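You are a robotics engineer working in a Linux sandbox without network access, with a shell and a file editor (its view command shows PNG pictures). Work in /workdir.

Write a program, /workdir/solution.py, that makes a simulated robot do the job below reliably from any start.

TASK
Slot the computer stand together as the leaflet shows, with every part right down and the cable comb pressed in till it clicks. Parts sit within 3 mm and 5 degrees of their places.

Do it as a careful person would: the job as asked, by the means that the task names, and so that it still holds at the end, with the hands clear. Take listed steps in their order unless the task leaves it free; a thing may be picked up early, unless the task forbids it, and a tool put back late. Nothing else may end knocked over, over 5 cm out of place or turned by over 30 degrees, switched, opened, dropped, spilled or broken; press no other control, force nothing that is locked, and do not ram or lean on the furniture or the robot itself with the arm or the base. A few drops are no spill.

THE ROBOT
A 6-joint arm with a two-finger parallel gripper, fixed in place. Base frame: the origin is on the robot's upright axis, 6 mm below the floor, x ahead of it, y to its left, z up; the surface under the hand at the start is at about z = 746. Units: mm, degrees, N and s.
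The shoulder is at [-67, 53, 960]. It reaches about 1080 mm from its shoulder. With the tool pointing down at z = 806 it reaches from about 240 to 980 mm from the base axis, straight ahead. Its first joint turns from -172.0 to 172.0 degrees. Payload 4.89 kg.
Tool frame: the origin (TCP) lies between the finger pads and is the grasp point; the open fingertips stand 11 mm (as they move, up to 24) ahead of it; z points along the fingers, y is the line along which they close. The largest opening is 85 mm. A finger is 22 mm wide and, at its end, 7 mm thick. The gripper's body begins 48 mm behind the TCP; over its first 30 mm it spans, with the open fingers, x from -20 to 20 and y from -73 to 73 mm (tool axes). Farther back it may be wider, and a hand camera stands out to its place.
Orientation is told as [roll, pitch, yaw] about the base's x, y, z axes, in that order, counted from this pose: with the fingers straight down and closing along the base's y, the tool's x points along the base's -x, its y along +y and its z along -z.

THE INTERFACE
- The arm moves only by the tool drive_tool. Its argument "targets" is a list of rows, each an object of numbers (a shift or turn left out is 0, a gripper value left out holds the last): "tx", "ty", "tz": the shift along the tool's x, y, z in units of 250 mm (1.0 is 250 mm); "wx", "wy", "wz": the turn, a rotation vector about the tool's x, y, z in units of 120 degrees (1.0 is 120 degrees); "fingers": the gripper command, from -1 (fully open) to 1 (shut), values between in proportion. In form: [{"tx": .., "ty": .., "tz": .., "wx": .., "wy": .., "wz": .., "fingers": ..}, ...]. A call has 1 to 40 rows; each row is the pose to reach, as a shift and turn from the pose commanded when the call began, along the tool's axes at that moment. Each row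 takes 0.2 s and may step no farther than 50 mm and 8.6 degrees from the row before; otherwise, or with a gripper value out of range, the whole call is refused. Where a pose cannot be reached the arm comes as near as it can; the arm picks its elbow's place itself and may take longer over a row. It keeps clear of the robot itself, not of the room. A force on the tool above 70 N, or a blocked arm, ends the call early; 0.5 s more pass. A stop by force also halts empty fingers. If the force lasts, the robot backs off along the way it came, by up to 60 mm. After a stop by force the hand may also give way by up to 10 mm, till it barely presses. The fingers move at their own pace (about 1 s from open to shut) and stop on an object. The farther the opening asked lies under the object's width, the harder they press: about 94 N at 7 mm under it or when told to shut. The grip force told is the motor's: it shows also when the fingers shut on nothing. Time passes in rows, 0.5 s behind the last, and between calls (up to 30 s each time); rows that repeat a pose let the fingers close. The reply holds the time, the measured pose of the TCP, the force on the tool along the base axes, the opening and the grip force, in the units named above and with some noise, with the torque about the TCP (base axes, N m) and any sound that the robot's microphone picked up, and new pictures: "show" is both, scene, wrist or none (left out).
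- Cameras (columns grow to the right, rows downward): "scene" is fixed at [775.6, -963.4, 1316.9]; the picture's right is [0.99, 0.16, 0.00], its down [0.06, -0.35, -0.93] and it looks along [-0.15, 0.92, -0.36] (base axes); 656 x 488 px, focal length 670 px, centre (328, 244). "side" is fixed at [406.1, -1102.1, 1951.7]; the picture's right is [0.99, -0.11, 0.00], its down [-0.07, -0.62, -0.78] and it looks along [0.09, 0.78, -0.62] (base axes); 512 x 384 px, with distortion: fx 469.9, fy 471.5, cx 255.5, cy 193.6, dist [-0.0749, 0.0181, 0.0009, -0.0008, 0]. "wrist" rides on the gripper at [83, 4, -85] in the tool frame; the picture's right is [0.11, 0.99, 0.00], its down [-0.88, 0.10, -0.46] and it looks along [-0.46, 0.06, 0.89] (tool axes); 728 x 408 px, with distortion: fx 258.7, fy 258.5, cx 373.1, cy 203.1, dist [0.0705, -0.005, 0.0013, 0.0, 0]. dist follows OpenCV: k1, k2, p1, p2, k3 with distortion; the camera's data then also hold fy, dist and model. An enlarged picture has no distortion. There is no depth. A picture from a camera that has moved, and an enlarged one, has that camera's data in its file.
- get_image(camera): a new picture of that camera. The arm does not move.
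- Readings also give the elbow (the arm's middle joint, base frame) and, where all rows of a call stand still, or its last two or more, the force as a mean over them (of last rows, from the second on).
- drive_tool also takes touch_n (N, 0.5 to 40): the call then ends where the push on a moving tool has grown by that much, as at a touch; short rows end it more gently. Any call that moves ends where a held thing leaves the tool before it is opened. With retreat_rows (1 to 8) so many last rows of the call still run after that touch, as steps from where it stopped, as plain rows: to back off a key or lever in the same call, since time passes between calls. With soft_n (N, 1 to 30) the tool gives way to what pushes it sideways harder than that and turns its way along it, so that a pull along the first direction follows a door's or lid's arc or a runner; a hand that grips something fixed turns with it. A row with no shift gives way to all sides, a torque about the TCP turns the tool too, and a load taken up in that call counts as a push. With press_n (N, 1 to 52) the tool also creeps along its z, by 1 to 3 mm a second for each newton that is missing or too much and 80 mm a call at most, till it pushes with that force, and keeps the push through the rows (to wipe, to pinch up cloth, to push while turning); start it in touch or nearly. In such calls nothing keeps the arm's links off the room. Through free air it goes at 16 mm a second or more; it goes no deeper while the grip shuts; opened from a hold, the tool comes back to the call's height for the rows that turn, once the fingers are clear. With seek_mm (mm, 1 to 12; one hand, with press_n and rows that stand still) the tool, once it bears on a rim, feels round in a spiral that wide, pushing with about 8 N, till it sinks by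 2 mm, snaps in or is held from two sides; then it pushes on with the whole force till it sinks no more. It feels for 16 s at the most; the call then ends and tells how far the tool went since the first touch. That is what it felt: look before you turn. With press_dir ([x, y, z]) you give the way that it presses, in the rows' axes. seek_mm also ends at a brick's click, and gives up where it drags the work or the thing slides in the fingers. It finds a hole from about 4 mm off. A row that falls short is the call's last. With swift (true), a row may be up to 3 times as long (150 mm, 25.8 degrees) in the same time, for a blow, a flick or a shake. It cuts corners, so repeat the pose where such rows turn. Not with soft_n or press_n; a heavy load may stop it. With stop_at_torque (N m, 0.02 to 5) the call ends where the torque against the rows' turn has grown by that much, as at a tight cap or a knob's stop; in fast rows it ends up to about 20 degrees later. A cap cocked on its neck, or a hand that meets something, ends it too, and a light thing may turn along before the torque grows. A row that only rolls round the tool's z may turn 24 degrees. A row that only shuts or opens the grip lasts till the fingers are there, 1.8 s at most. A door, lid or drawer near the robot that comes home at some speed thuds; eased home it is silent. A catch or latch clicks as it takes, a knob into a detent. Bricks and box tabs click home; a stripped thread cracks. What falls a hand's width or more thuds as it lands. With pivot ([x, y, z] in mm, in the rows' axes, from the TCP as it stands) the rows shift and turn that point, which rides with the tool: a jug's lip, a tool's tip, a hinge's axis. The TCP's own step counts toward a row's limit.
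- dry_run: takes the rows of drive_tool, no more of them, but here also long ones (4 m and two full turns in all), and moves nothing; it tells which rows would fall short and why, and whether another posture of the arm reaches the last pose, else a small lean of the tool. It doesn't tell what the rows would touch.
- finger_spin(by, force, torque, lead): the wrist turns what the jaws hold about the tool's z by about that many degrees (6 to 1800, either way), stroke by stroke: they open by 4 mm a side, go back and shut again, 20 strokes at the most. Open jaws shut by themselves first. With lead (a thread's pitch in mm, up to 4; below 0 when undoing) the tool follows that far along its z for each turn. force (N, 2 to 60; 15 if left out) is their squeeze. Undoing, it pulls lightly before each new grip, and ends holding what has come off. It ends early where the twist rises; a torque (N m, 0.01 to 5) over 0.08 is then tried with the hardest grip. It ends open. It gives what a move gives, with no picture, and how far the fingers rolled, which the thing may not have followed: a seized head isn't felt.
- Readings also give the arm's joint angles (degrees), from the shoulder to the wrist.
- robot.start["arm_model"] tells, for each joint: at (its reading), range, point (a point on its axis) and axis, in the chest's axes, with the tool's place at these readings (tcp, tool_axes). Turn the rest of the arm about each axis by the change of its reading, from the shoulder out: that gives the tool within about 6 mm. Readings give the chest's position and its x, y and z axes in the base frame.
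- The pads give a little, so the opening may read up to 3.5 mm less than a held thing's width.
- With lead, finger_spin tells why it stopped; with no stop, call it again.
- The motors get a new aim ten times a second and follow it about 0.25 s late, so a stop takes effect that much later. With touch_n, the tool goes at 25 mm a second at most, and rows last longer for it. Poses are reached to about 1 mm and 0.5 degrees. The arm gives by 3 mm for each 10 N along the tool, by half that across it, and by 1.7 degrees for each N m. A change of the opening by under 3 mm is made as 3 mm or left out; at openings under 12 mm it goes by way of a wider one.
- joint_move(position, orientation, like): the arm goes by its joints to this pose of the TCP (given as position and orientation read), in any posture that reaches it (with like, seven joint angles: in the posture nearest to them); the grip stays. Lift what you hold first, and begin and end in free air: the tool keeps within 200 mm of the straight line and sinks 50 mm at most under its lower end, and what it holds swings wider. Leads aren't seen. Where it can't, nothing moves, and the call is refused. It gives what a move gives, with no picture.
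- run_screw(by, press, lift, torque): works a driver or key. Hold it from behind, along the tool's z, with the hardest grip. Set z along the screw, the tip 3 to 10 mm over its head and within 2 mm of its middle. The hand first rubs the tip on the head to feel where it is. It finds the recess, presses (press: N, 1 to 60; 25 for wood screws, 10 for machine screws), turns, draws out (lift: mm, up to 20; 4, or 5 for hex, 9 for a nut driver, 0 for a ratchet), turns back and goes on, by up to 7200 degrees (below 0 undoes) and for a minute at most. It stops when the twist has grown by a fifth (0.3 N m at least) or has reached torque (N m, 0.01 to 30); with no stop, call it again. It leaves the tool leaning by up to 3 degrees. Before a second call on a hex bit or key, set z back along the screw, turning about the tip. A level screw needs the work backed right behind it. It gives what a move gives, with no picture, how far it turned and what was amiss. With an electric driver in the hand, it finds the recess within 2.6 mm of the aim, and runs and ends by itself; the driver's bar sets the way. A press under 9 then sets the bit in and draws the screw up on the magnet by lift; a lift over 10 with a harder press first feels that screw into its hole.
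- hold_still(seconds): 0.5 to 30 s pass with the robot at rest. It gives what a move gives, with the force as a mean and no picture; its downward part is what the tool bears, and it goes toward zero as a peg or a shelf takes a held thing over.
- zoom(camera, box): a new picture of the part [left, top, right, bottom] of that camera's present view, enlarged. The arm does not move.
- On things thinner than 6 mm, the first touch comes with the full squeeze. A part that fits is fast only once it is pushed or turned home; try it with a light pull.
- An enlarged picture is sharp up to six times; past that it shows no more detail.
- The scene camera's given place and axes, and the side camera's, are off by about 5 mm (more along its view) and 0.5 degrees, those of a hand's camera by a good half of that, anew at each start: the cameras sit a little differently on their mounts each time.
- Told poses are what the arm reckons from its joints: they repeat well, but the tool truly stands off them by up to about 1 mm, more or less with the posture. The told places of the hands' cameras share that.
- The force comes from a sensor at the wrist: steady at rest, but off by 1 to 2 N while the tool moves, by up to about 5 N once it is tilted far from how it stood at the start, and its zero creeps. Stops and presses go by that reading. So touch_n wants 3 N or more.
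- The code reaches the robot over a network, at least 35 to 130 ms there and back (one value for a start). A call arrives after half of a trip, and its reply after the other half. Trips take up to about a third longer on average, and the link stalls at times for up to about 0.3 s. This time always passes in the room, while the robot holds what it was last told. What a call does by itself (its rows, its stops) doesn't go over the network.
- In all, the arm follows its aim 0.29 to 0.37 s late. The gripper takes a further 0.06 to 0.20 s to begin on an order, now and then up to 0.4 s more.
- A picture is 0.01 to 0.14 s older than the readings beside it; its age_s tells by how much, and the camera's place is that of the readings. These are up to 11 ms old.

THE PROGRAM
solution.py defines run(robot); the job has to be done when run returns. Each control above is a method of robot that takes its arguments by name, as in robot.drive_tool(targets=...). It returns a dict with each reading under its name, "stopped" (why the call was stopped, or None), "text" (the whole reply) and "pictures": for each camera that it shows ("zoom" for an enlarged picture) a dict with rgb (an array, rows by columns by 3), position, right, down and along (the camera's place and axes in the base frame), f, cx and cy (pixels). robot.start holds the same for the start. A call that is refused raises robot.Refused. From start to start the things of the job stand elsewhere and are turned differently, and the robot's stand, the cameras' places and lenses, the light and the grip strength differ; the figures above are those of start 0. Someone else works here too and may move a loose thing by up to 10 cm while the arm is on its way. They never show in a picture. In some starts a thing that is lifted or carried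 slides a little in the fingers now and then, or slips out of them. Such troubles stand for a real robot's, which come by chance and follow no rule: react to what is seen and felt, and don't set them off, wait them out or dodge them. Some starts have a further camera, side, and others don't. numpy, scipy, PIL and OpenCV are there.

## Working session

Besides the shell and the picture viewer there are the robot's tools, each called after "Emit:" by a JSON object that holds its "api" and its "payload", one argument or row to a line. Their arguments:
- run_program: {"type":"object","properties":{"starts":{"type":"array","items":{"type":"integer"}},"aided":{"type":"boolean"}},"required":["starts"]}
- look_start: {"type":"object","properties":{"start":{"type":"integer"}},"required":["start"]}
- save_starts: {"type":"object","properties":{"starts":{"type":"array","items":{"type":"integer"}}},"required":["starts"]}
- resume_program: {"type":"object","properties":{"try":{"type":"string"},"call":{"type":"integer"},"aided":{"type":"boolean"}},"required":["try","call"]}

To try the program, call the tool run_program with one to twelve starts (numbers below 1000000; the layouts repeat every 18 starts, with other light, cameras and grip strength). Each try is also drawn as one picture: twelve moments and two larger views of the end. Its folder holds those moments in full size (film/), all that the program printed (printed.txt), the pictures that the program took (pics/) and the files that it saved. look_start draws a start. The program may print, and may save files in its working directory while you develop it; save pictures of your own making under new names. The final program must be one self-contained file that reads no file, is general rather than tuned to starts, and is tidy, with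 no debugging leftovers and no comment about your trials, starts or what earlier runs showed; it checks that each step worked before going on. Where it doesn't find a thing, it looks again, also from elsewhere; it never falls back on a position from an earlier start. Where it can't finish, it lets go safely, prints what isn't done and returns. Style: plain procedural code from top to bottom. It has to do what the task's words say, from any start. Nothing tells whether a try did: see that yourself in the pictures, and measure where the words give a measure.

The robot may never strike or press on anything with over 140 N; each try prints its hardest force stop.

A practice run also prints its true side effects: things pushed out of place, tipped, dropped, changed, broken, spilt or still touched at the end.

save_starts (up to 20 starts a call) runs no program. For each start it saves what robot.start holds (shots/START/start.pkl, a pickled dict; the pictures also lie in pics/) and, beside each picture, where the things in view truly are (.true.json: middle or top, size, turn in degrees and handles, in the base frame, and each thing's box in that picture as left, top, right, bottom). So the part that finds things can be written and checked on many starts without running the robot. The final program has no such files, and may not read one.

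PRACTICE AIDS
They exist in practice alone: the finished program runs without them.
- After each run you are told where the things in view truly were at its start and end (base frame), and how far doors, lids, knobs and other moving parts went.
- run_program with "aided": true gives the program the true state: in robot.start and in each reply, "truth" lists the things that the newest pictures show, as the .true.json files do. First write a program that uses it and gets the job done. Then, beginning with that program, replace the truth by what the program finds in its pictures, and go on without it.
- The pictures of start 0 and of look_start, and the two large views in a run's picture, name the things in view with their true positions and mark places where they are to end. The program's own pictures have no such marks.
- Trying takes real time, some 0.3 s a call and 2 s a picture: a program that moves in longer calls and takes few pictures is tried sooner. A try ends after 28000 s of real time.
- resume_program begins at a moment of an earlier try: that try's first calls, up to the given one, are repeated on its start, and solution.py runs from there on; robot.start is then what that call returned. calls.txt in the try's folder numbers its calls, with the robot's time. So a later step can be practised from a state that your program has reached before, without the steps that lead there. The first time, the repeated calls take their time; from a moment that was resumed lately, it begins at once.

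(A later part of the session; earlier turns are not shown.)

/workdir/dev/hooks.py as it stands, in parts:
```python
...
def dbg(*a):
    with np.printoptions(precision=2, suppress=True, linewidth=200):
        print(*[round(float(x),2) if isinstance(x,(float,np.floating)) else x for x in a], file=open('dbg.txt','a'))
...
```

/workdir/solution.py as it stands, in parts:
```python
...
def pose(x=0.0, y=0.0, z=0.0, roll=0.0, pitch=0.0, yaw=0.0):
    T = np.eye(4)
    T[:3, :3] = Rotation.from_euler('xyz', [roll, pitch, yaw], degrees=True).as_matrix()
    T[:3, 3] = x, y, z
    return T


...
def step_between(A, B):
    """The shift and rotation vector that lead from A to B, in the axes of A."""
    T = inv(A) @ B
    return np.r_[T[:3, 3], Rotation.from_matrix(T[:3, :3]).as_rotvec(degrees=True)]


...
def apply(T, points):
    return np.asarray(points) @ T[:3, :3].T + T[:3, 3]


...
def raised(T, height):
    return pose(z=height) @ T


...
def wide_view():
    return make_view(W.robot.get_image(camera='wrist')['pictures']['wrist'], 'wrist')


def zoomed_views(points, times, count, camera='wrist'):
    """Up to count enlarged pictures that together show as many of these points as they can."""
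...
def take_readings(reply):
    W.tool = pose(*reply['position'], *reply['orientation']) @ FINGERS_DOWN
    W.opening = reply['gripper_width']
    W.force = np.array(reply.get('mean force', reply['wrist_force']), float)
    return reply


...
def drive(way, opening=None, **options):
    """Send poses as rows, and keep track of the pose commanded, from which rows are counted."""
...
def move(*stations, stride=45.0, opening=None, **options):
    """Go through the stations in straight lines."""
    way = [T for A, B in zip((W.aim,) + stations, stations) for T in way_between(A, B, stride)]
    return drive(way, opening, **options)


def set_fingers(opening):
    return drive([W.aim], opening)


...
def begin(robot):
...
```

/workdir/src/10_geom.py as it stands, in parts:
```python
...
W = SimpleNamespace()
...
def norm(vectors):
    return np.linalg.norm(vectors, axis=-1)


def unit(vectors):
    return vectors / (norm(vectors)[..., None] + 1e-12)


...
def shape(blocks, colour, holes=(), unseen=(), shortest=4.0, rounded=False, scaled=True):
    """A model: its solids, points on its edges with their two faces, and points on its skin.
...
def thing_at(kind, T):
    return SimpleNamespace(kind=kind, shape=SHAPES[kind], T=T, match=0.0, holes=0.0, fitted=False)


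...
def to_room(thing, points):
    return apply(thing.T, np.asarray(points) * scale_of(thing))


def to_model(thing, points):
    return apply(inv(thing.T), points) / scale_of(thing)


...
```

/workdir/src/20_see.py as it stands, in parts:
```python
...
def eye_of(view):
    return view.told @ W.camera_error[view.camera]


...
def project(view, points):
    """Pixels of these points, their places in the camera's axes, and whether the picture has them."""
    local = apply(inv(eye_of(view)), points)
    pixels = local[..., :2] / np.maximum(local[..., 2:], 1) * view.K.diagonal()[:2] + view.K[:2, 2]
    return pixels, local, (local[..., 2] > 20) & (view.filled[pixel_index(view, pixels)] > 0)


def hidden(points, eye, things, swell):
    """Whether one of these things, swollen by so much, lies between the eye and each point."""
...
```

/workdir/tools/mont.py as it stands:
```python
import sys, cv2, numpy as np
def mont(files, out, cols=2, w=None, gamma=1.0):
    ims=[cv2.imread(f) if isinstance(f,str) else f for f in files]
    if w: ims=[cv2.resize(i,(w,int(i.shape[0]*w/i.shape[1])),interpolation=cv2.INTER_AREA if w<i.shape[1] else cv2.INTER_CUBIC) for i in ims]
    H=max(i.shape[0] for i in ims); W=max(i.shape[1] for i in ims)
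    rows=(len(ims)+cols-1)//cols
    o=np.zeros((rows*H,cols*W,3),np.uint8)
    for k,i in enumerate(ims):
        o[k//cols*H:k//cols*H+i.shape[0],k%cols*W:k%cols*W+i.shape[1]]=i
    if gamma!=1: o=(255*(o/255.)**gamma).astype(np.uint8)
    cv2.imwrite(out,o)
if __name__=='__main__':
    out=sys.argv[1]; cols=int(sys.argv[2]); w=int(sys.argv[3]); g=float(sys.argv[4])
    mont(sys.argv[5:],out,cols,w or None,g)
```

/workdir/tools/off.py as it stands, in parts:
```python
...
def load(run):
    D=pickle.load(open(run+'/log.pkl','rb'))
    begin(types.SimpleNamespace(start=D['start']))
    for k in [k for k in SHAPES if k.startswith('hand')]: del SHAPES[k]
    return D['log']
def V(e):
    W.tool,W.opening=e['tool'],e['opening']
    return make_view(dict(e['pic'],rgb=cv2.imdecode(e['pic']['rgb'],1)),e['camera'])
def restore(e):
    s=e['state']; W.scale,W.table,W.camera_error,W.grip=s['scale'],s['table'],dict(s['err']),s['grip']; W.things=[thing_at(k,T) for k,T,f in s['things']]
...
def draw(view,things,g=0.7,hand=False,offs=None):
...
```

Emit:
{"api": "resume_program", "payload": {
  "try": "011_start12",
  "call": 157,
  "aided": true
}}

```text
start 12: the program ran to its end; ended at 294 s after 45 calls; force stops 0; side effects: rs rail1 is still touched; picture: runs/013_start12/film.png
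truly, at the start (base frame, mm): stand foot middle [579.0, 300.0, 754.0], turned 35.0 degrees; side cheek middle [333.0, 598.0, 808.0], turned -23.0 degrees; side cheek middle [378.0, 578.0, 808.0], turned -23.0 degrees; slotted rail middle [821.0, 62.0, 765.0], turned -151.0 degrees; plain rail middle [790.0, 100.0, 765.0], turned 26.0 degrees; slotted rail middle [741.0, 174.0, 765.0], turned 24.0 degrees; front stop middle [264.0, 413.0, 765.0], turned -115.0 degrees; front stop middle [479.0, 536.0, 771.0], turned 157.0 degrees; rest pad middle [373.0, 311.0, 756.0], turned 85.0 degrees; rest pad middle [424.0, 559.0, 762.0], turned 157.0 degrees; cable comb middle [513.0, 645.0, 771.0], turned 85.0 degrees; cheek rack middle [410.0, 565.0, 753.0], turned -23.0 degrees
truly, at the end (base frame, mm): stand foot middle [576.0, 305.0, 764.0], turned 34.0 degrees; side cheek middle [501.0, 252.0, 834.0], turned 34.0 degrees; side cheek middle [657.0, 359.0, 811.0], turned 34.0 degrees; slotted rail middle [821.0, 62.0, 765.0], turned -151.0 degrees; plain rail middle [579.0, 305.0, 856.0], turned 35.0 degrees; slotted rail middle [741.0, 174.0, 765.0], turned 24.0 degrees; front stop middle [264.0, 413.0, 765.0], turned -115.0 degrees; front stop middle [479.0, 536.0, 771.0], turned 157.0 degrees; rest pad middle [373.0, 311.0, 756.0], turned 85.0 degrees; rest pad middle [424.0, 559.0, 762.0], turned 157.0 degrees; cable comb middle [596.0, 277.0, 775.0], turned 34.0 degrees; rail board middle [781.0, 123.0, 749.0], turned -61.0 degrees; cheek rack middle [410.0, 565.0, 753.0], turned -23.0 degrees; computer stand leaflet middle [812.0, 552.0, 878.0], turned -38.0 degrees
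```

```bash
cd /workdir && cat $(ls -d runs/013*)/dbg.txt | sed 's/  */ /g' | cut -c1-330
```

```text
dy -3
 touch [ 1.28 -2.74 -12.6 0. 0.2 0. ] [ 2.3 0.9 -1.31] 198 
dy -2
 touch [ -0.26 -0.89 -11.4 0. 0. 0.1 ] [0.4 0.65 0.4 ] 203 
dy -1
 touch [ 0.05 -0.8 -7.9 0. 0. 0.1 ] [0.25 1.03 1.4 ] 209 
dy 0
 touch [ 0.27 -0.13 -17.9 0. 0.1 0. ] [-0.27 -0.31 1. ] 213 
dy 1
 touch [ 0.27 0.73 -19. 0. 0.1 0. ] [0.48 0.71 0.3 ] 218 
dy 2
 touch [ -0.18 1.02 -20.2 0.1 0. 0.1 ] [-0.23 -1.75 0.8 ] 222 
dy 3
 touch [ -0.48 3.15 -23.5 0.1 0.1 -0.2 ] [-0.36 -0.87 0.5 ] 226 
soft -2
 touch [ 0.97 -1.61 -12.4 0. 0.4 0.2 ] [ 0.99 0.33 -0.1 ] 231 
 soft [ 5.55 -1.45 -4.72 0.11 -2.3 0.6 ] [ 4.84 0.01 -10.39] 234 []
soft 2
 touch [ 0.86 1.86 -8.9 0. -0.1 0.2 ] [ 0.73 -0.84 4.3 ] 239 
 soft [ 0.67 2.32 -5.2 0.7 -1.4 0.01] [ 0.92 1.16 -9.11] 242 []
seek -2
 touch [ 0.5 -1.09 -9.1 -0.3 0.6 0.1 ] [-0.08 0.66 5. ] 247 
 seek [ 2.51 2.15 -1.91 1.46 2.14 2.87] [-0.02 0.64 -3.46] 263 ['the tool went since the first touch: [-4.4, 2.0, -6.2]', 'stopped in row 4: it sank and bears again, or is held from two sides; the commanded pose is now the measured one']
seek 2
 touch [ 0.6 1.68 -12.9 -0.1 -0.3 -0.2 ] [-0.92 -0.05 4.9 ] 269 
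 seek [-0.64 4.7 -2. 2. 0.3 -0.11] [-1.39 0.47 -3.55] 276 ['the tool went since the first touch: [-1.5, 2.8, -9.2]', 'stopped in row 4: it sank and bears again, or is held from two sides; the commanded pose is now the measured one']
softrow -2
 touch [ -1.56 -2.04 -17.09 -0.3 0.2 -0.2 ] [-0.2 -0.03 4.9 ] 281 
 softrow [ 1.23 -1.8 -11.5 0.3 -2. 0.11] [ 0.38 -0.35 2. ] 284 ["stopped in row 14: the force on the tool changed by as much as was asked; the commanded pose now lies on the row's line, as far along as the tool got"]
softrow 2
 touch [-0.43 2.29 -8.9 0.4 0.2 -0.1 ] [0.24 0.03 4.3 ] 290 
 softrow [-2.15 2.66 -7.69 0.5 0.5 0.2 ] [ 0.27 -0.55 2.1 ] 292 ["stopped in row 10: the force on the tool changed by as much as was asked; the commanded pose now lies on the row's line, as far along as the tool got"]
real 142.67 robot 142.52 pics 0 calls 45
```

```bash
cd /workdir && cat > tools/t_x.py <<'EOF'
exec(open('/workdir/tools/off.py').read())
L=load('runs/011_start12'); ims=[]
print([(e['n'],e['tag']) for e in L if 95<e['n']<166])
for e in L:
    if e['tag'] in('scene cheek',) and e['n']<110 or e['n'] in(163,164):
        restore(e); ims.append(draw(V(e),[]))
mont(ims[:4],'v/a.png',2,700)
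EOF
python3 tools/t_x.py
```

```text
[(96, 'scene cheek'), (103, 'check'), (104, 'check'), (106, 'cheek'), (107, 'cheek'), (109, 'cheek'), (110, 'cheek'), (112, 'low cheek'), (114, 'at cheek'), (116, 'grip cheek'), (117, 'grip cheek'), (120, 'base'), (121, 'base'), (122, 'base'), (123, 'hover cheek'), (124, 'hover cheek'), (125, 'scene cheek'), (126, 'scene cheek'), (133, 'check'), (134, 'check'), (136, 'rail'), (137, 'rail'), (139, 'rail'), (140, 'rail'), (142, 'low rail'), (144, 'at rail'), (146, 'grip rail'), (147, 'grip rail'), (150, 'base'), (151, 'base'), (152, 'base'), (153, 'hover rail'), (154, 'hover rail'), (155, 'scene rail'), (156, 'scene rail'), (163, 'check'), (164, 'check')]
```

View /workdir/v/a.png

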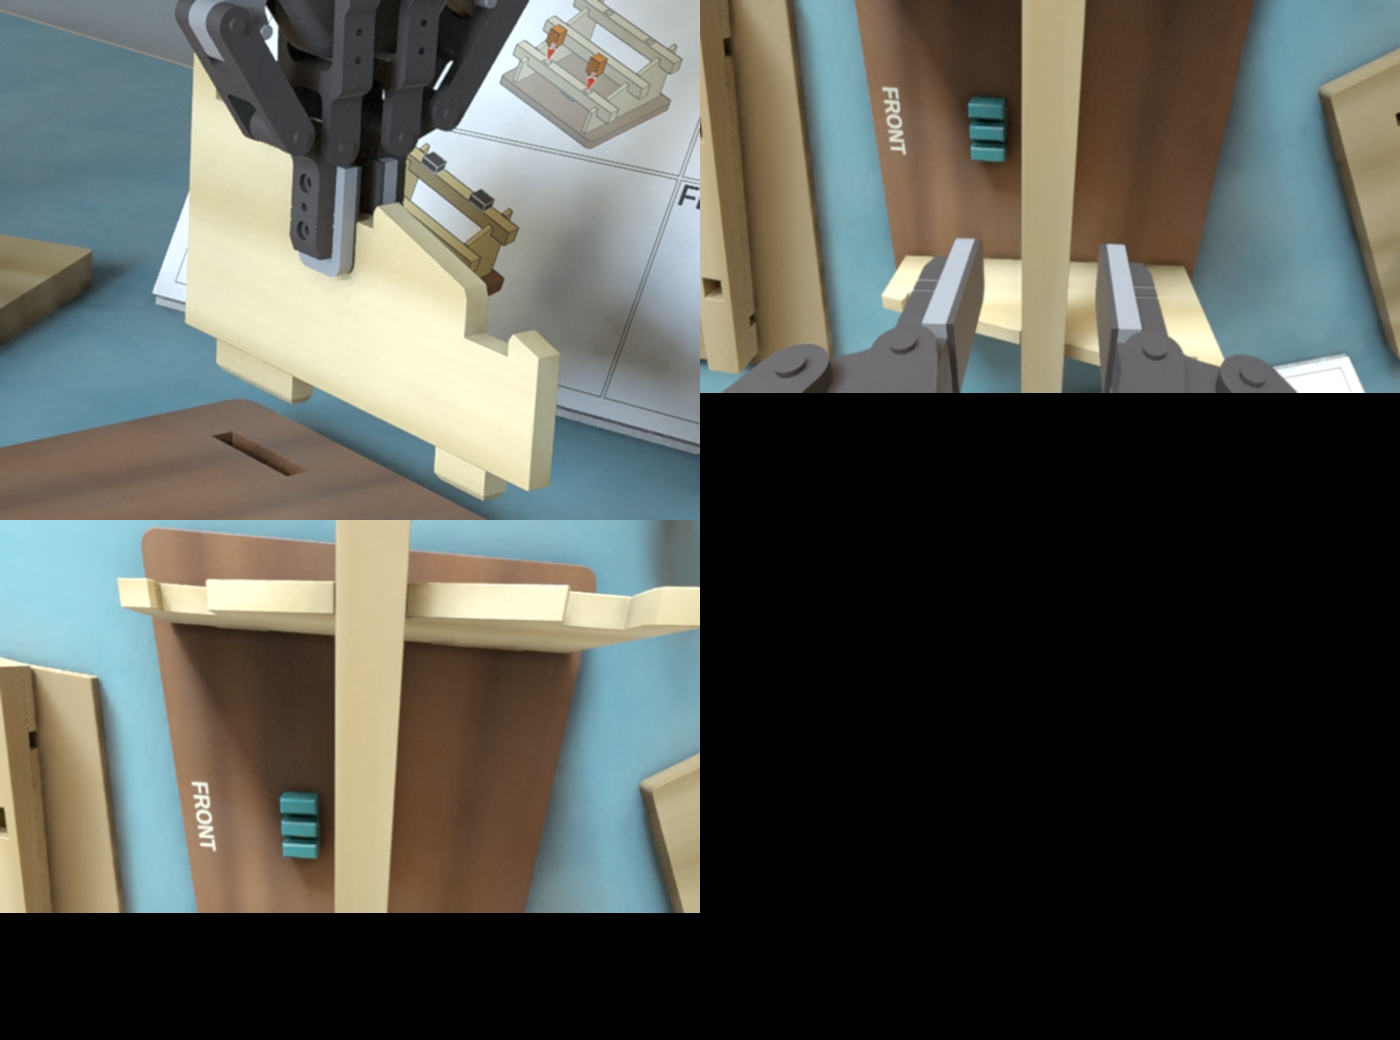

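```bash
cd /workdir && cat > tools/t_x.py <<'EOF'
exec(open('/workdir/tools/off.py').read())
c=[]
for run in glob.glob('runs/011*'):
  L=load(run)
  for e in L:
    if e['tag'] in('scene rail','rail','check','base'):
        restore(e)
        if e['tag']=='scene rail': ts=[thing_at('rail',e['tool']@W.grip)]
        elif e['tag']=='rail': ts=[t for t in W.things if t.kind=='rail']
        else: continue
        v=V(e)
        for t in ts:
          for x in (-95,95):
            eye=to_model(t,eye_of(v)[:3,3]); P=to_room(t,[[x,10*np.sign(eye[1]),-20]]); px,loc,ok=project(v,P)
            d=unit(eye-[x,0,0]); res=v.K[0,0]/norm(loc[0])
            if ok[0] and not hidden(P,eye_of(v)[:3,3],[o for o in ts if o is not t]+[v.hand],2)[0] and 30<px[0,0]<620 and 30<px[0,1]<380:
                g=np.array([[(x+a,10*np.sign(eye[1]),-b) for a in np.arange(-15,15,.1)] for b in np.arange(8,30,.1)])
                im=cv2.remap(draw(v,[],g=1),project(v,to_room(t,g))[0].astype(np.float32),None,cv2.INTER_CUBIC)
                c.append((res*abs(d[1]),e['tag'],im))
c.sort(key=lambda a:-a[0])
a=[x for x in c if x[1]=='rail'][:4]+[x for x in c if x[1]!='rail'][:4]
print([round(x[0],1) for x in a]); mont([x[2] for x in a],'v/a.png',4)
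EOF
python3 tools/t_x.py
```

```text
[np.float64(1.4), np.float64(1.2), np.float64(1.2), np.float64(1.2), np.float64(3.5), np.float64(3.4), np.float64(2.7), np.float64(2.7)]
```

View /workdir/v/a.png

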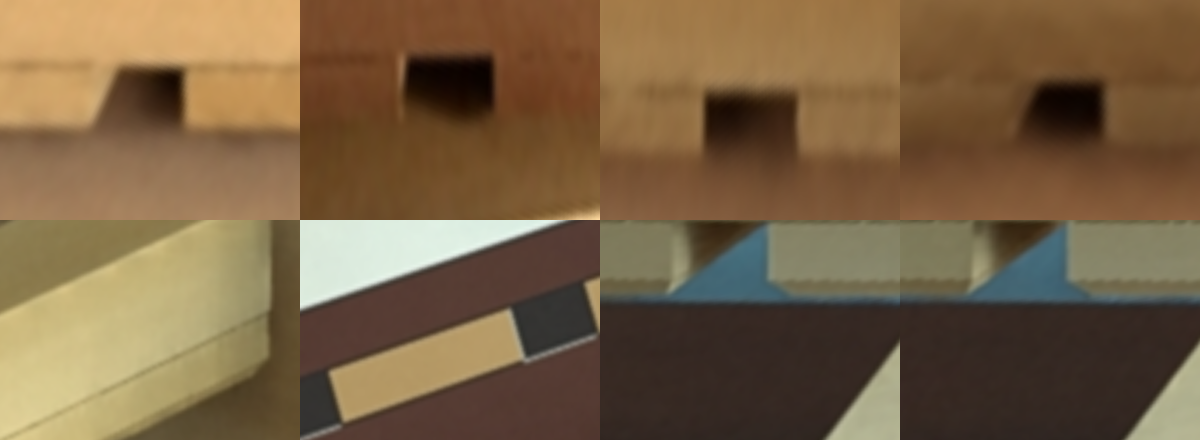

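```bash
cd /workdir
cat > dev/exp.py <<'EOF'
def run(robot):
    now=robot.start; robot.start=pickle.load(open('/workdir/runs/011_start12/log.pkl','rb'))['start']; begin(robot); take_readings(now); W.aim=W.tool; H=W.tool.copy(); G=raised(H,-27.7)
    def rep(tag,r):
        dbg('  ',tag,step_between(G,W.tool),G[:3,:3].T@r['wrist_force'],G[:3,:3].T@r['wrist_torque'],r['stopped'] and r['stopped'][:40] if tag!='touch' else '')
    def tru():
        wide_view(); dbg([(t['name'][-5:],t['centre'],t['tilt']) for t in robot.truth if t['name'] in('stand foot','side cheek','plain rail')])
    for dx,dy in ((0,0),(0,1.5),(1.5,0),(-1.5,-1.5)):
        move(H@pose(dx,dy),H@pose(dx,dy)); r=move(G@pose(dx,dy,3),stride=2,touch_n=4); dbg('d',dx,dy); rep('touch',r)
        for k in range(3):
            a=1.6
            pat=[(0,a),(0,a),(0,-a),(0,-a),(0,0),(a,0),(a,0),(-a,0),(-a,0),(0,0),(0,0)]
            r=drive([W.aim@pose(x,y) for x,y in pat],press_n=6); rep('wig',r)
            if step_between(G,W.tool)[2]>-1: break
        tru()
        r=drive([raised(W.aim,h) for h in (1,2,2,4,6,9,12,16,22,28,28,28)]); rep('up',r); tru()
EOF
cat src/*.py dev/exp.py dev/hooks.py > solution.py
```

```text
(no output)
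```

Emit:
{"api": "resume_program", "payload": {
  "try": "011_start12",
  "call": 157,
  "aided": true
}}

```text
start 12: the program ran to its end; ended at 257 s after 32 calls; force stops 0; side effects: rs rail1 is still touched; picture: runs/014_start12/film.png
truly, at the start (base frame, mm): stand foot middle [579.0, 300.0, 754.0], turned 35.0 degrees; side cheek middle [333.0, 598.0, 808.0], turned -23.0 degrees; side cheek middle [378.0, 578.0, 808.0], turned -23.0 degrees; slotted rail middle [821.0, 62.0, 765.0], turned -151.0 degrees; plain rail middle [790.0, 100.0, 765.0], turned 26.0 degrees; slotted rail middle [741.0, 174.0, 765.0], turned 24.0 degrees; front stop middle [264.0, 413.0, 765.0], turned -115.0 degrees; front stop middle [479.0, 536.0, 771.0], turned 157.0 degrees; rest pad middle [373.0, 311.0, 756.0], turned 85.0 degrees; rest pad middle [424.0, 559.0, 762.0], turned 157.0 degrees; cable comb middle [513.0, 645.0, 771.0], turned 85.0 degrees; cheek rack middle [410.0, 565.0, 753.0], turned -23.0 degrees
truly, at the end (base frame, mm): stand foot middle [578.0, 301.0, 754.0], turned 35.0 degrees; side cheek middle [501.0, 246.0, 809.0], turned 35.0 degrees; side cheek middle [656.0, 357.0, 809.0], turned 35.0 degrees; slotted rail middle [821.0, 62.0, 765.0], turned -151.0 degrees; plain rail middle [580.0, 301.0, 867.0], turned 36.0 degrees; slotted rail middle [741.0, 174.0, 765.0], turned 24.0 degrees; front stop middle [264.0, 413.0, 765.0], turned -115.0 degrees; front stop middle [479.0, 536.0, 771.0], turned 157.0 degrees; rest pad middle [373.0, 311.0, 756.0], turned 85.0 degrees; rest pad middle [424.0, 559.0, 762.0], turned 157.0 degrees; cable comb middle [598.0, 273.0, 765.0], turned 36.0 degrees; rail board middle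 [781.0, 123.0, 749.0], turned -61.0 degrees; computer stand leaflet middle [812.0, 552.0, 878.0], turned -38.0 degrees; cheek rack middle [410.0, 565.0, 753.0], turned -23.0 degrees
```

```bash
cd /workdir && cat $(ls -d runs/014*)/dbg.txt | sed 's/  */ /g; s/\.0\([],]\)/\1/g' | cut -c1-230
```

```text
d 0 0
 touch [ 0.96 0.11 -19.2 0. 0.1 0. ] [ 1.23 0.51 -0.4 ] [-0.08 0.01 -0.03] 
 wig [ 0.8 -0. -17.6 -0. -0. -0.1] [ 2.23 0.12 -3.81] [-0.07 0.12 -0.07] None
 wig [ 0.83 0.14 -15.6 -0. -0. -0.1 ] [ 3.01 0.06 -3.31] [-0.06 -0.03 -0.05] None
 wig [ 1.39 0.04 -15.2 0. 0.2 0. ] [ 5.36 -0.85 -5.62] [-0.06 0.14 0. ] None
[(' foot', [581, 302, 754], 0), ('cheek', [502, 246, 809], 3), ('cheek', [656, 355, 809], 3), (' rail', [578, 300, 843], 0)]
 up [ 0.11 -0.19 -41.5 0. -0. 0. ] [0.11 0.2 1.4 ] [ 0.02 -0.03 -0.01] None
[(' foot', [580, 301, 754], 0), ('cheek', [503, 246, 809], 1), ('cheek', [657, 355, 810], 1), (' rail', [579, 301, 869], 0)]
d 0 1.5
 touch [ 0.14 1.25 -20.9 0.2 0.4 -0.4 ] [ 0.21 -0.47 -0.1 ] [ 0.04 0.05 -0.21] 
 wig [ 0.47 1.85 -17.9 -0.2 0.1 0.4 ] [ 4.17 0.15 -4.81] [-0.05 0.15 -0.08] None
 wig [ 0.37 1.65 -16.9 -0.2 0.2 0.4 ] [ 3.93 0.83 -3.41] [-0.02 0.01 -0.07] None
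 wig [ 0.23 1.67 -16.8 -0.2 0.2 0.4 ] [ 2.9 1.08 -2.61] [ 0.07 0.02 -0.05] None
[(' foot', [582, 303, 754], 0), ('cheek', [503, 247, 809], 2), ('cheek', [657, 355, 809], 3), (' rail', [578, 302, 845], 0)]
 up [ -0.26 1.88 -43.7 -0.1 -0. 0. ] [ 0.31 -0.27 0.6 ] [-0.04 -0.04 -0.01] None
[(' foot', [580, 302, 754], 0), ('cheek', [503, 247, 809], 1), ('cheek', [658, 357, 809], 1), (' rail', [578, 303, 872], 0)]
d 1.5 0
 touch [ 1.1 0.31 -8.5 -0.1 0.1 0. ] [-1.08 -0.03 0. ] [ 0.02 -0.07 -0.03] 
 wig [ 0.39 -0.07 -7.3 0. -0.5 0. ] [-1.36 1.74 -3.4 ] [ 0.1 -0.4 -0.02] None
 wig [ 0.14 0.12 -6.7 0. -0.9 0. ] [-1.8 0.45 -4.29] [ 0.03 -0.58 -0.01] None
 wig [-0.44 0.07 -6.4 0. -1.1 0. ] [-1.61 0.34 -4.49] [ 0.05 -0.65 -0.02] None
[(' foot', [580, 302, 754], 0), ('cheek', [503, 248, 809], 0), ('cheek', [658, 357, 809], 2), (' rail', [579, 301, 834], 1)]
 up [ 0.31 -0.07 -31.8 -0.1 0.3 0. ] [0. 0. 1.4] [-0.01 0.01 -0.01] None
[(' foot', [578, 301, 754], 0), ('cheek', [500, 246, 809], 1), ('cheek', [656, 357, 810], 2), (' rail', [579, 301, 860], 0)]
d -1.5 -1.5
 touch [ -1.29 -1.37 -14.4 -0.1 0.2 0.2 ] [-0.69 -0.24 0.2 ] [-0.03 0. -0.02] 
 wig [ -1.62 -1.24 -13.59 -0.1 -0.2 0.4 ] [-0.42 1.43 -4.5 ] [ 0.04 -0.14 0.39] None
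 wig [ -1.48 -1.26 -13.39 -0.1 -0.3 0.4 ] [-0.04 0.72 -4.3 ] [-0.06 -0.22 0.39] None
 wig [ -1.82 -1.13 -13.29 -0.1 -0.3 0.4 ] [-0.93 0.95 -4.3 ] [-0.02 -0.11 0.37] None
[(' foot', [578, 301, 754], 0), ('cheek', [501, 246, 809], 0), ('cheek', [656, 357, 809], 2), (' rail', [581, 301, 841], 1)]
 up [ -0.87 -1.38 -39.1 -0.1 0.2 -0.3 ] [-0.04 -0.28 1.4 ] [-0.05 -0.02 0. ] None
[(' foot', [578, 301, 754], 0), ('cheek', [501, 246, 809], 0), ('cheek', [656, 357, 809], 2), (' rail', [580, 301, 867], 0)]
real 82.76 robot 82.43 pics 8 calls 32
```

```bash
cd /workdir && cat > dev/exp.py <<'EOF'
def run(robot):
    now=robot.start; robot.start=pickle.load(open('/workdir/runs/011_start12/log.pkl','rb'))['start']; begin(robot); take_readings(now); W.aim=W.tool; H=W.tool.copy(); G=raised(H,-27.7)
    def rep(tag,r):
        dbg('  ',tag,step_between(G,W.tool),G[:3,:3].T@W.force,G[:3,:3].T@r['wrist_torque'])
    def tru():
        for x in (95,-95):
            P=apply(G,[[x,0,15]]*3)
            zoomed_views(P,6,1); zoomed_views(P,10,1,'scene')
        dbg([(t['name'][-5:],t['centre'],t['tilt']) for t in robot.truth if t['name'] in('stand foot','side cheek','plain rail')])
    rep('0',drive([W.aim]*3)); tru()
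    for k in range(16):
        r=take_readings(robot.drive_tool(targets=[dict(tz=(2 if k<2 else 1)/250)]*3)); rep(k,r)
        if k==7: tru()
    tru()
EOF
cat src/*.py dev/exp.py dev/hooks.py > solution.py
```

```text
(no output)
```

Emit:
{"api": "resume_program", "payload": {
  "try": "011_start12",
  "call": 157,
  "aided": true
}}

```text
start 12: the program ran to its end; ended at 218 s after 29 calls; force stops 0; side effects: rs rail1 is still touched; picture: runs/015_start12/film.png
truly, at the start (base frame, mm): stand foot middle [579.0, 300.0, 754.0], turned 35.0 degrees; side cheek middle [333.0, 598.0, 808.0], turned -23.0 degrees; side cheek middle [378.0, 578.0, 808.0], turned -23.0 degrees; slotted rail middle [821.0, 62.0, 765.0], turned -151.0 degrees; plain rail middle [790.0, 100.0, 765.0], turned 26.0 degrees; slotted rail middle [741.0, 174.0, 765.0], turned 24.0 degrees; front stop middle [264.0, 413.0, 765.0], turned -115.0 degrees; front stop middle [479.0, 536.0, 771.0], turned 157.0 degrees; rest pad middle [373.0, 311.0, 756.0], turned 85.0 degrees; rest pad middle [424.0, 559.0, 762.0], turned 157.0 degrees; cable comb middle [513.0, 645.0, 771.0], turned 85.0 degrees; cheek rack middle [410.0, 565.0, 753.0], turned -23.0 degrees
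truly, at the end (base frame, mm): stand foot middle [580.0, 301.0, 754.0], turned 35.0 degrees; side cheek middle [502.0, 246.0, 809.0], turned 35.0 degrees; side cheek middle [656.0, 355.0, 809.0], turned 35.0 degrees; slotted rail middle [821.0, 62.0, 765.0], turned -151.0 degrees; plain rail middle [578.0, 300.0, 841.0], turned 35.0 degrees; slotted rail middle [741.0, 174.0, 765.0], turned 24.0 degrees; front stop middle [264.0, 413.0, 765.0], turned -115.0 degrees; front stop middle [479.0, 536.0, 771.0], turned 157.0 degrees; rest pad middle [373.0, 311.0, 756.0], turned 85.0 degrees; rest pad middle [424.0, 559.0, 762.0], turned 157.0 degrees; cable comb middle [600.0, 273.0, 765.0], turned 36.0 degrees; rail board middle [781.0, 123.0, 749.0], turned -61.0 degrees; cheek rack middle [410.0, 565.0, 753.0], turned -23.0 degrees; computer stand leaflet middle [812.0, 552.0, 878.0], turned -38.0 degrees
```

```bash
cd /workdir && cat $(ls -d runs/015*)/dbg.txt | sed 's/  */ /g; s/\.0\([],]\)/\1/g' | cut -c1-230; python3 - <<'EOF'
exec(open('/workdir/tools/off.py').read())
L=pickle.load(open('runs/015_start12/log.pkl','rb'))['log']
ims=[cv2.imdecode(e['pic']['rgb'],1)[...,::-1] for e in L]
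ims=[i[i.shape[0]//2-200:i.shape[0]//2+200,i.shape[1]//2-200:i.shape[1]//2+200] for i in ims]
mont(ims[:4]+ims[8:],'v/a.png',4,340,0.8)
EOF
```

```text
 0 [ -0.02 0.06 -27.9 0. -0. 0. ] [-0.05 -0.23 0.13] [-0.04 -0. -0.04]
[(' foot', [579, 300, 754], 0), ('cheek', [502, 246, 809], 0), ('cheek', [656, 355, 809], 0), (' rail', [579, 301, 856], 0)]
 0 [ -0.07 0.14 -26.4 0. -0. 0. ] [-0.23 0.29 0.39] [ 0.06 0. -0.02]
 1 [ -0.2 0.16 -23.9 0. -0. 0. ] [-0.19 0.34 0.31] [ 0.04 0. -0.03]
 2 [ -0.24 -0.12 -22.9 0. -0. 0. ] [-0.55 0.2 0.15] [ 0.03 0.07 -0.04]
 3 [ -0.22 0.02 -21.9 0. -0. 0. ] [-0.16 -0.35 0.16] [-0.05 0.02 -0.02]
 4 [ -0.22 0.02 -21.9 0. -0. 0. ] [-0.08 -0.37 0.17] [-0.05 -0.01 -0.02]
 5 [ -0.05 0.14 -20. 0. -0. 0. ] [-0.67 0.13 0.28] [-0.01 0.07 0. ]
 6 [ -0.09 -0.14 -19. 0.1 0. 0.1 ] [-0.33 -0.76 -0.14] [ 0.02 -0.01 0.03]
 7 [ 0.38 0.07 -18. 0. 0.1 0. ] [ 0.57 -0.11 -1.15] [ 0.03 0.04 -0.03]
[(' foot', [579, 300, 754], 0), ('cheek', [502, 246, 809], 0), ('cheek', [656, 355, 809], 0), (' rail', [579, 301, 846], 0)]
 8 [ 0.74 0.08 -17.6 0. 0.1 0. ] [ 1.06 -0.11 -1.94] [-0.05 0.07 -0.04]
 9 [ 0.94 -0.03 -17.2 0. 0.1 0. ] [ 1.04 -0.25 -2.26] [-0.06 0.05 -0.05]
 10 [ 1.08 -0.05 -16.9 -0.1 0.1 -0.1 ] [ 4.05 1.03 -5.34] [-0.09 0.11 -0.05]
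 11 [ 1.3 -0.02 -16.7 -0. 0.1 -0.1 ] [ 6.17 -1. -7.88] [-0.07 0.12 -0.07]
 12 [ 1.61 0.07 -15.71 -0. 0.2 -0.1 ] [ 6.95 -1.01 -8.58] [-0.08 0.15 -0.11]
 13 [ 1.83 0.11 -15.51 -0. 0.2 -0.1 ] [ 6.6 -1.04 -8.18] [-0.05 0.1 -0.08]
 14 [ 2.27 0.18 -14.91 -0. 0.1 -0.1 ] [ 8.19 -0.89 -10.03] [-0.09 0.09 -0.11]
 15 [ 1.4 -0.32 -13.6 -0.1 -0.2 -0. ] [ 6.14 -0.22 -9.25] [-0.15 -0.08 -0.06]
[(' foot', [580, 301, 754], 0), ('cheek', [502, 246, 809], 1), ('cheek', [656, 355, 809], 2), (' rail', [578, 300, 841], 0)]
real 32.67 robot 32.34 pics 12 calls 29
```

View /workdir/v/a.png

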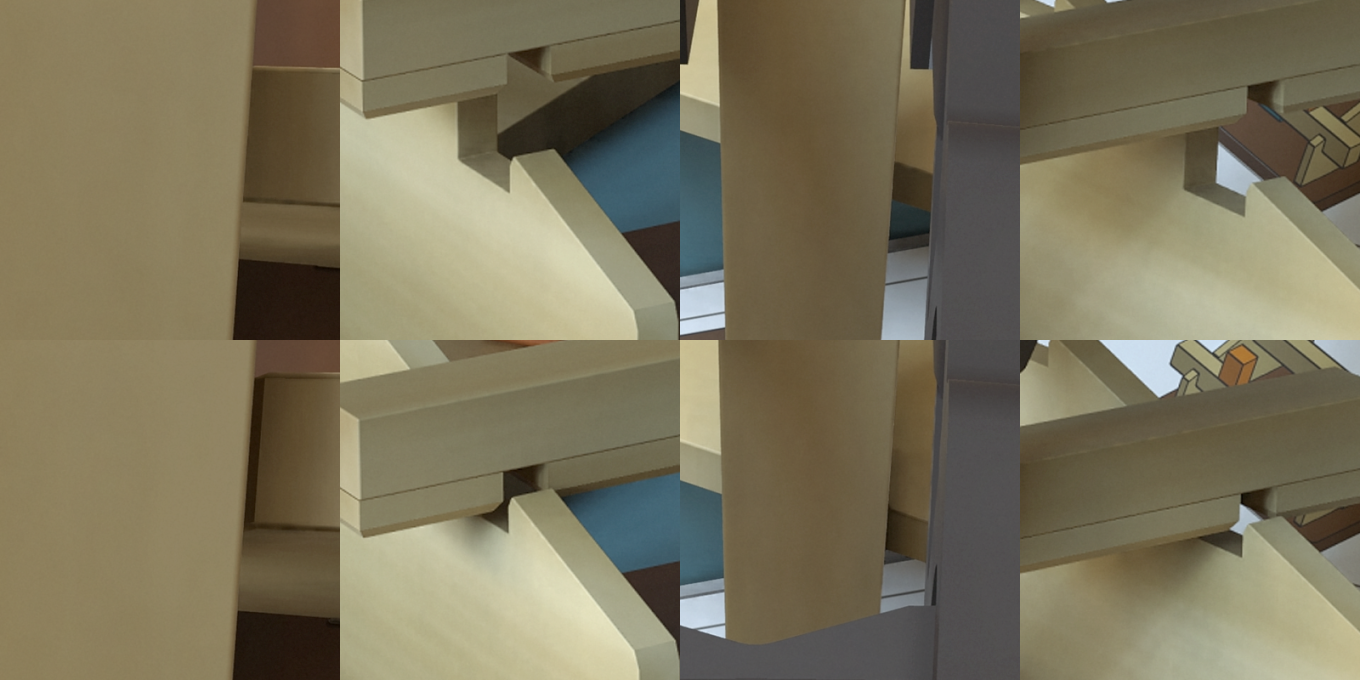

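```bash
cd /workdir
cat > dev/exp.py <<'EOF'
def run(robot):
    now=robot.start; robot.start=pickle.load(open('/workdir/runs/011_start12/log.pkl','rb'))['start']; begin(robot); take_readings(now); W.aim=W.tool; H=W.tool.copy(); G=raised(H,-27.7)
    def tru():
        wide_view(); dbg([(t['name'][-5:],t['centre'],t['tilt']) for t in robot.truth if t['name'] in('stand foot','side cheek','plain rail')])
    def peck(off,lift):
        h=W.tool[2,3]-G[2,3]+lift; T=G@pose(*off)
        drive([raised(W.aim,lift),raised(T,h)])
        r=move(raised(T,-3),stride=1.3,touch_n=6)
        dbg('   ',off,step_between(G,W.tool),G[:3,:3].T@W.force)
        return W.tool[2,3]-G[2,3]
    for dx,dy in ((0,0),(1.5,1),(-1.5,-1),(0,0)):
        move(H@pose(dx,dy),H@pose(dx,dy)); dbg('d',dx,dy)
        best=np.array([dx,dy],float); left=peck(best,0); k=0
        ways=np.array([(0,-1),(1,0),(-1,0),(0,1),(1,-1),(-1,1),(-1,-1),(1,1),(2,0),(-2,0)],float)
        for n in range(16):
            if left<2: break
            off=best+ways[k%len(ways)]; new=peck(off,1.3)
            if new<left-0.4: best,left=off,new; k%=4
            else: k+=1
        tru()
        h=H[2,3]-W.aim[2,3]
        r=drive([raised(W.aim,h*p) for p in (.03,.06,.1,.15,.2,.3,.4,.6,.8,1,1,1)]); tru()
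EOF
cat src/*.py dev/exp.py dev/hooks.py > solution.py
```

```text
(no output)
```

Emit:
{"api": "resume_program", "payload": {
  "try": "011_start12",
  "call": 157,
  "aided": true
}}

```text
start 12: the program ran to its end; ended at 406 s after 150 calls; force stops 0; side effects: rs rail1 is still touched; picture: runs/016_start12/film.png
truly, at the start (base frame, mm): stand foot middle [579.0, 300.0, 754.0], turned 35.0 degrees; side cheek middle [333.0, 598.0, 808.0], turned -23.0 degrees; side cheek middle [378.0, 578.0, 808.0], turned -23.0 degrees; slotted rail middle [821.0, 62.0, 765.0], turned -151.0 degrees; plain rail middle [790.0, 100.0, 765.0], turned 26.0 degrees; slotted rail middle [741.0, 174.0, 765.0], turned 24.0 degrees; front stop middle [264.0, 413.0, 765.0], turned -115.0 degrees; front stop middle [479.0, 536.0, 771.0], turned 157.0 degrees; rest pad middle [373.0, 311.0, 756.0], turned 85.0 degrees; rest pad middle [424.0, 559.0, 762.0], turned 157.0 degrees; cable comb middle [513.0, 645.0, 771.0], turned 85.0 degrees; cheek rack middle [410.0, 565.0, 753.0], turned -23.0 degrees
truly, at the end (base frame, mm): stand foot middle [568.0, 297.0, 754.0], turned 36.0 degrees; side cheek middle [492.0, 241.0, 809.0], turned 36.0 degrees; side cheek middle [646.0, 353.0, 810.0], turned 36.0 degrees; slotted rail middle [821.0, 62.0, 765.0], turned -151.0 degrees; plain rail middle [577.0, 301.0, 855.0], turned 35.0 degrees; slotted rail middle [741.0, 174.0, 765.0], turned 24.0 degrees; front stop middle [264.0, 413.0, 765.0], turned -115.0 degrees; front stop middle [479.0, 536.0, 771.0], turned 157.0 degrees; rest pad middle [373.0, 311.0, 756.0], turned 85.0 degrees; rest pad middle [424.0, 559.0, 762.0], turned 157.0 degrees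; cable comb middle [589.0, 268.0, 765.0], turned 36.0 degrees; rail board middle [781.0, 123.0, 749.0], turned -61.0 degrees; cheek rack middle [410.0, 565.0, 753.0], turned -23.0 degrees; computer stand leaflet middle [812.0, 552.0, 878.0], turned -38.0 degrees
```

```bash
cd /workdir && cat $(ls -d runs/016*)/dbg.txt | sed 's/  */ /g; s/\.0\([],]\)/\1/g' | cut -c1-230
```

```text
d 0 0
 [0. 0.] [ 1.18 0.15 -17.5 -0. 0.2 -0.1 ] [ 1.85 1.19 -1.71]
 [ 0. -1.] [ -0.31 -0.17 -19. -0.1 0.2 -0.1 ] [ 2.57 1.21 -1.21]
 [1. 0.] [ 0.45 -0.51 -10.9 0.1 -0.2 0. ] [-0.05 0.58 -0.4 ]
 [2. 0.] [ 1.27 -0.3 -10.8 0.1 -0.2 0. ] [-0.71 -0.38 -0.9 ]
 [0. 0.] [ 0.45 -0.51 -9.8 -0.1 -0. 0. ] [-0.16 -0.98 3.1 ]
 [-1. 0.] [-2.01 0.19 -8.89 -0. 0.5 0.2 ] [-0.17 0.24 0.4 ]
 [-2. 0.] [-1.67 0.06 -9.39 0.1 0.2 0.2 ] [-0.12 0.16 0. ]
 [-1. 1.] [-1.04 0.39 -9.4 0.1 0. 0.1 ] [-0.42 0.07 -1. ]
 [ 0. -1.] [ -0.49 -0.57 -10.1 -0.1 -0.3 0.3 ] [-2.41 1.85 0.41]
 [-2. 1.] [-2.55 0.79 -9.19 0.1 0.3 0.4 ] [-0.1 -0.2 0.2]
 [-2. -1.] [-1.86 -0.19 -9.59 -0.2 -0.1 0.2 ] [-0.88 2.81 1.1 ]
 [0. 1.] [ 0.5 0.63 -10.3 0.2 -0.4 0. ] [-2.04 2.36 -0.49]
 [1. 0.] [ 1.22 -0.21 -10.5 -0. -0.2 -0.1 ] [-0.32 1.49 -0.3 ]
 [-3. 0.] [ -1.76 -0.85 -10.19 -0.1 -0.1 -0.2 ] [0.1 0.56 0.1 ]
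 [-1. -1.] [-1.4 -0.84 -9.9 -0.1 -0.3 -0.2 ] [-0.03 0.22 0. ]
 [0. 0.] [-0.47 -0.43 -9.6 -0. -0.4 -0.2 ] [-0.34 0.13 0.1 ]
 [-2. 0.] [ -1.94 -0.61 -10.89 -0. 0.3 -0.1 ] [ 0.39 -0.21 0.1 ]
[(' foot', [579, 302, 754], 0), ('cheek', [503, 248, 809], 1), ('cheek', [657, 357, 809], 2), (' rail', [581, 302, 839], 0)]
[(' foot', [579, 302, 761], 4), ('cheek', [500, 246, 811], 2), ('cheek', [658, 356, 823], 2), (' rail', [581, 302, 854], 1)]
d 1.5 1
 [1.5 1. ] [ 0.78 1.94 -13.9 -0. -0.2 -0.5 ] [ 0.28 -0.05 -0.1 ]
 [1.5 0. ] [ 0.7 -0.2 -14.4 -0.1 -0.2 0.4] [-0.47 2.23 1.5 ]
 [2.5 1. ] [ 2.27 0.54 -13.11 -0.1 -0.1 0.7 ] [-0.55 0.96 1.1 ]
 [3.5 1. ] [ 3.6 0.74 -13.11 0.1 -0.1 0. ] [-0.87 0.36 -0.6 ]
 [1.5 1. ] [ 1.54 0.88 -12.61 -0.3 0.3 -0.5 ] [0.42 2.01 1.5 ]
 [0.5 1. ] [ 0.38 1.65 -11.8 -0.3 -0.3 -0.5 ] [0.54 1.49 0.3 ]
 [-0.5 1. ] [-1.13 1.55 -9.4 -0.3 -0. 0.1 ] [-0.48 3.09 -0.6 ]
 [-1.5 1. ] [-1.85 1.53 -9.29 -0.3 0.1 0.1 ] [-0.61 1.04 0. ]
 [-0.5 2. ] [-1.44 1.82 -8.8 0. 0.1 0.1 ] [ 0.27 -0.55 0.6 ]
 [-0.5 3. ] [-0.27 2.41 -8.9 0. 0.1 0.5 ] [ 0.64 -0.04 0.7 ]
 [0.5 1. ] [ 0.95 0.69 -8.1 -0.2 0.3 0. ] [-0.42 0.07 0.9 ]
 [0.5 0. ] [ 0.76 -0.42 -7. 0.1 0.5 -0.1 ] [0.1 0.56 1.1 ]
 [ 0.5 -1. ] [ 0.85 -1.58 -8.5 0. -0.2 0.3 ] [ 0.15 0.48 -0.3 ]
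 [1.5 0. ] [ 2.21 -0.38 -6.51 -0. -0.2 -0.2 ] [0.53 0.13 0.8 ]
 [2.5 0. ] [ 2.35 -0.41 -4.61 -0. 0.4 -0.1 ] [-0.52 0.73 1.2 ]
 [3.5 0. ] [ 3.62 -0.62 -1.21 0.2 0.1 -0.1 ] [-1.05 -0.25 -1. ]
[(' foot', [574, 297, 754], 0), ('cheek', [499, 244, 809], 2), ('cheek', [653, 353, 809], 2), (' rail', [576, 299, 829], 0)]
[(' foot', [572, 297, 754], 0), ('cheek', [498, 245, 809], 3), ('cheek', [652, 354, 810], 4), (' rail', [576, 299, 855], 0)]
d -1.5 -1
 [-1.5 -1. ] [ -1.69 0.06 -13.29 0. -0.1 0. ] [0.44 2.15 0.4 ]
 [-1.5 -2. ] [ -1.52 -1.9 -14.49 -0.2 -0.4 -0.4 ] [-0.1 2.38 -0.1 ]
 [-0.5 -1. ] [ -0.71 -2.18 -14.2 0. -0.4 0.2 ] [-0.68 0.62 0.5 ]
 [-2.5 -1. ] [-3.09 -0.7 -8.89 0. 0. 0.1 ] [-0.71 -0.38 -1.1 ]
 [-3.5 -1. ] [-3.86 -1. -8.89 0. 0. 0.1 ] [ 0.36 0.01 -0. ]
 [-2.5 0. ] [-3.33 -0.01 -8.89 0. 0.1 0.2 ] [-0.34 -0.73 0.1 ]
 [-1.5 -2. ] [-1.8 -1.13 -8.99 -0.1 0.1 0.1 ] [-0.07 1.66 0.9 ]
 [-3.5 0. ] [-3.84 -0.86 -8.89 0. 0.1 0.1 ] [ 0.51 -0.37 0.4 ]
 [-3.5 -2. ] [-3.72 -1.02 -8.89 0. 0.1 0.2 ] [0.55 1.13 0.5 ]
 [-1.5 0. ] [-2.15 -0.64 -8.69 0. 0.1 0. ] [ 0.29 -0.41 -0.2 ]
 [-0.5 -1. ] [-0.98 -0.91 -8.7 0. 0. 0.1 ] [-0.35 -0.37 0.1 ]
 [-4.5 -1. ] [-4.3 -1.06 -9.09 0. -0. 0. ] [ 0.32 0.23 -0.8 ]
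 [-2.5 -2. ] [-2.41 -1.32 -8.89 -0.1 -0.1 -0. ] [-0.74 0.7 -0.5 ]
 [-1.5 -1. ] [-2.2 -0.92 -8.69 0. -0.2 0. ] [-0.62 0.18 -1.3 ]
 [-3.5 -1. ] [-3.58 -1.04 -8.59 -0. -0.4 -0.1 ] [ 0.23 1.03 -4. ]
 [-2.5 0. ] [-2.51 -0.65 -8.99 0.1 -0.2 0.1 ] [-0.81 -0.94 0.1 ]
 [-1.5 -2. ] [-1.71 -1.43 -8.89 -0.1 -0.2 -0. ] [-0.76 3.14 -0.9 ]
[(' foot', [573, 296, 754], 0), ('cheek', [496, 241, 809], 0), ('cheek', [651, 351, 809], 3), (' rail', [581, 301, 837], 0)]
[(' foot', [572, 295, 754], 0), ('cheek', [496, 241, 809], 0), ('cheek', [650, 351, 810], 2), (' rail', [582, 300, 856], 1)]
d 0 0
 [0. 0.] [ 0.58 -0.9 -15. 0. 0.1 0. ] [-0.18 -0.62 -0.6 ]
 [ 0. -1.] [ 0.3 -0.85 -15.1 0. 0.2 0. ] [-0.1 -0.56 -0.5 ]
 [1. 0.] [ 1.09 -0.05 -14.6 0.1 -0.1 0. ] [-0.46 -0.21 0.7 ]
 [-1. 0.] [ -0.65 0.32 -15.4 0.2 0.3 -0. ] [-0.04 -1.14 1.8 ]
 [0. 1.] [-0.3 1.77 -8.5 -0. -0.5 -0.3 ] [ 0.02 0.14 -1.6 ]
 [0. 2.] [-0.7 1.98 -9. 0.1 -0.1 -0.3 ] [-0.29 0.41 -1.1 ]
 [1. 0.] [ 0.34 1.37 -9.8 -0. 0.4 0. ] [-1.98 2.28 0.01]
 [-1. 2.] [-1.81 0.95 -9.29 0. -0. 0.2 ] [-0.98 -0.69 -0.9 ]
 [-1. 0.] [-1.22 0.99 -8.9 0.1 -0.3 0.2 ] [-0.62 1.4 -0.6 ]
 [1. 2.] [ 0.66 1.1 -8.9 -0.1 -0.3 0.2 ] [ 0.16 0.12 -1. ]
 [2. 1.] [ 1.33 0.84 -8.4 -0.1 -0.6 -0. ] [0.38 0.15 0.2 ]
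 [-2. 1.] [-2.32 1.32 -9.29 0.1 -0.2 0.1 ] [-0.06 -0.78 -0.4 ]
 [0. 0.] [-0.27 0.69 -9.6 0.1 0.1 -0. ] [-0.7 3.06 -1.2 ]
 [1. 1.] [ 0.67 0.74 -9.9 0. 0.4 0.1 ] [-1.27 -0.29 -0.3 ]
 [-1. 1.] [-1.3 0.57 -9.2 -0.2 -0.2 -0. ] [ 0.59 0.54 -1.2 ]
 [0. 2.] [-0.75 0.84 -9.5 0. -0. 0. ] [-1.27 -2.01 0.2 ]
 [1. 0.] [ 0.31 0.73 -9.1 -0.2 -0.3 -0. ] [ 0.22 0.03 -0.9 ]
[(' foot', [570, 296, 754], 0), ('cheek', [493, 241, 809], 0), ('cheek', [648, 352, 809], 2), (' rail', [578, 302, 837], 0)]
[(' foot', [568, 297, 754], 0), ('cheek', [492, 241, 809], 0), ('cheek', [646, 353, 810], 2), (' rail', [577, 301, 855], 1)]
real 287.84 robot 287.18 pics 8 calls 150
```

```bash
cd /workdir; cat > dev/exp.py <<'EOF'
def run(robot):
    now=robot.start; robot.start=pickle.load(open('/workdir/runs/011_start12/log.pkl','rb'))['start']; begin(robot); take_readings(now); W.aim=W.tool; H=W.tool.copy(); G=raised(H,-27.7)
    def tru():
        wide_view(); dbg([(t['name'][-5:],t['centre'],t['tilt']) for t in robot.truth if t['name'] in('stand foot','side cheek','plain rail')])
    def rep(tag,r):
        dbg(tag,step_between(G,W.tool).round(1),(G[:3,:3].T@W.force).round(1),G[:3,:3].T@r['wrist_torque'],(r['stopped'] or '')[17:50])
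    if MODE=='A':
        A=G@pose(0.8,-0.8)
        move(raised(A,27),raised(A,27))
        for h in (20,17,14,12,10,8,6,4,2,0,-1.5,2,5,9,14,20,28):
            rep(h,drive([raised(A,h)]*3))
        tru()
        move(H,H); r=move(raised(G,-3),stride=1.3,touch_n=4); rep('touch',r); set_fingers(24); drive([W.aim]*3); tru()
        T=W.aim; drive([T@pose(0,y) for y in (0,-1,-2,-3,-4,-2,0,2,3,4,2,0)]); tru()
    if MODE=='B':
        r=move(raised(G,-3),stride=1.3,touch_n=4); rep('touch',r)
        for k in range(2): rep('seek',drive([W.aim]*4,press_n=20,seek_mm=3)); tru()
        set_fingers(30); tru()
    if MODE=='C':
        for k in range(3):
            r=move(raised(G,-12),stride=3,touch_n=40); rep('touch',r); tru()
        set_fingers(30); tru()
EOF
b(){ (cat src/*.py; echo "MODE='$1'"; cat dev/exp.py dev/hooks.py) > solution.py; }; b A
```

```text
(no output)
```

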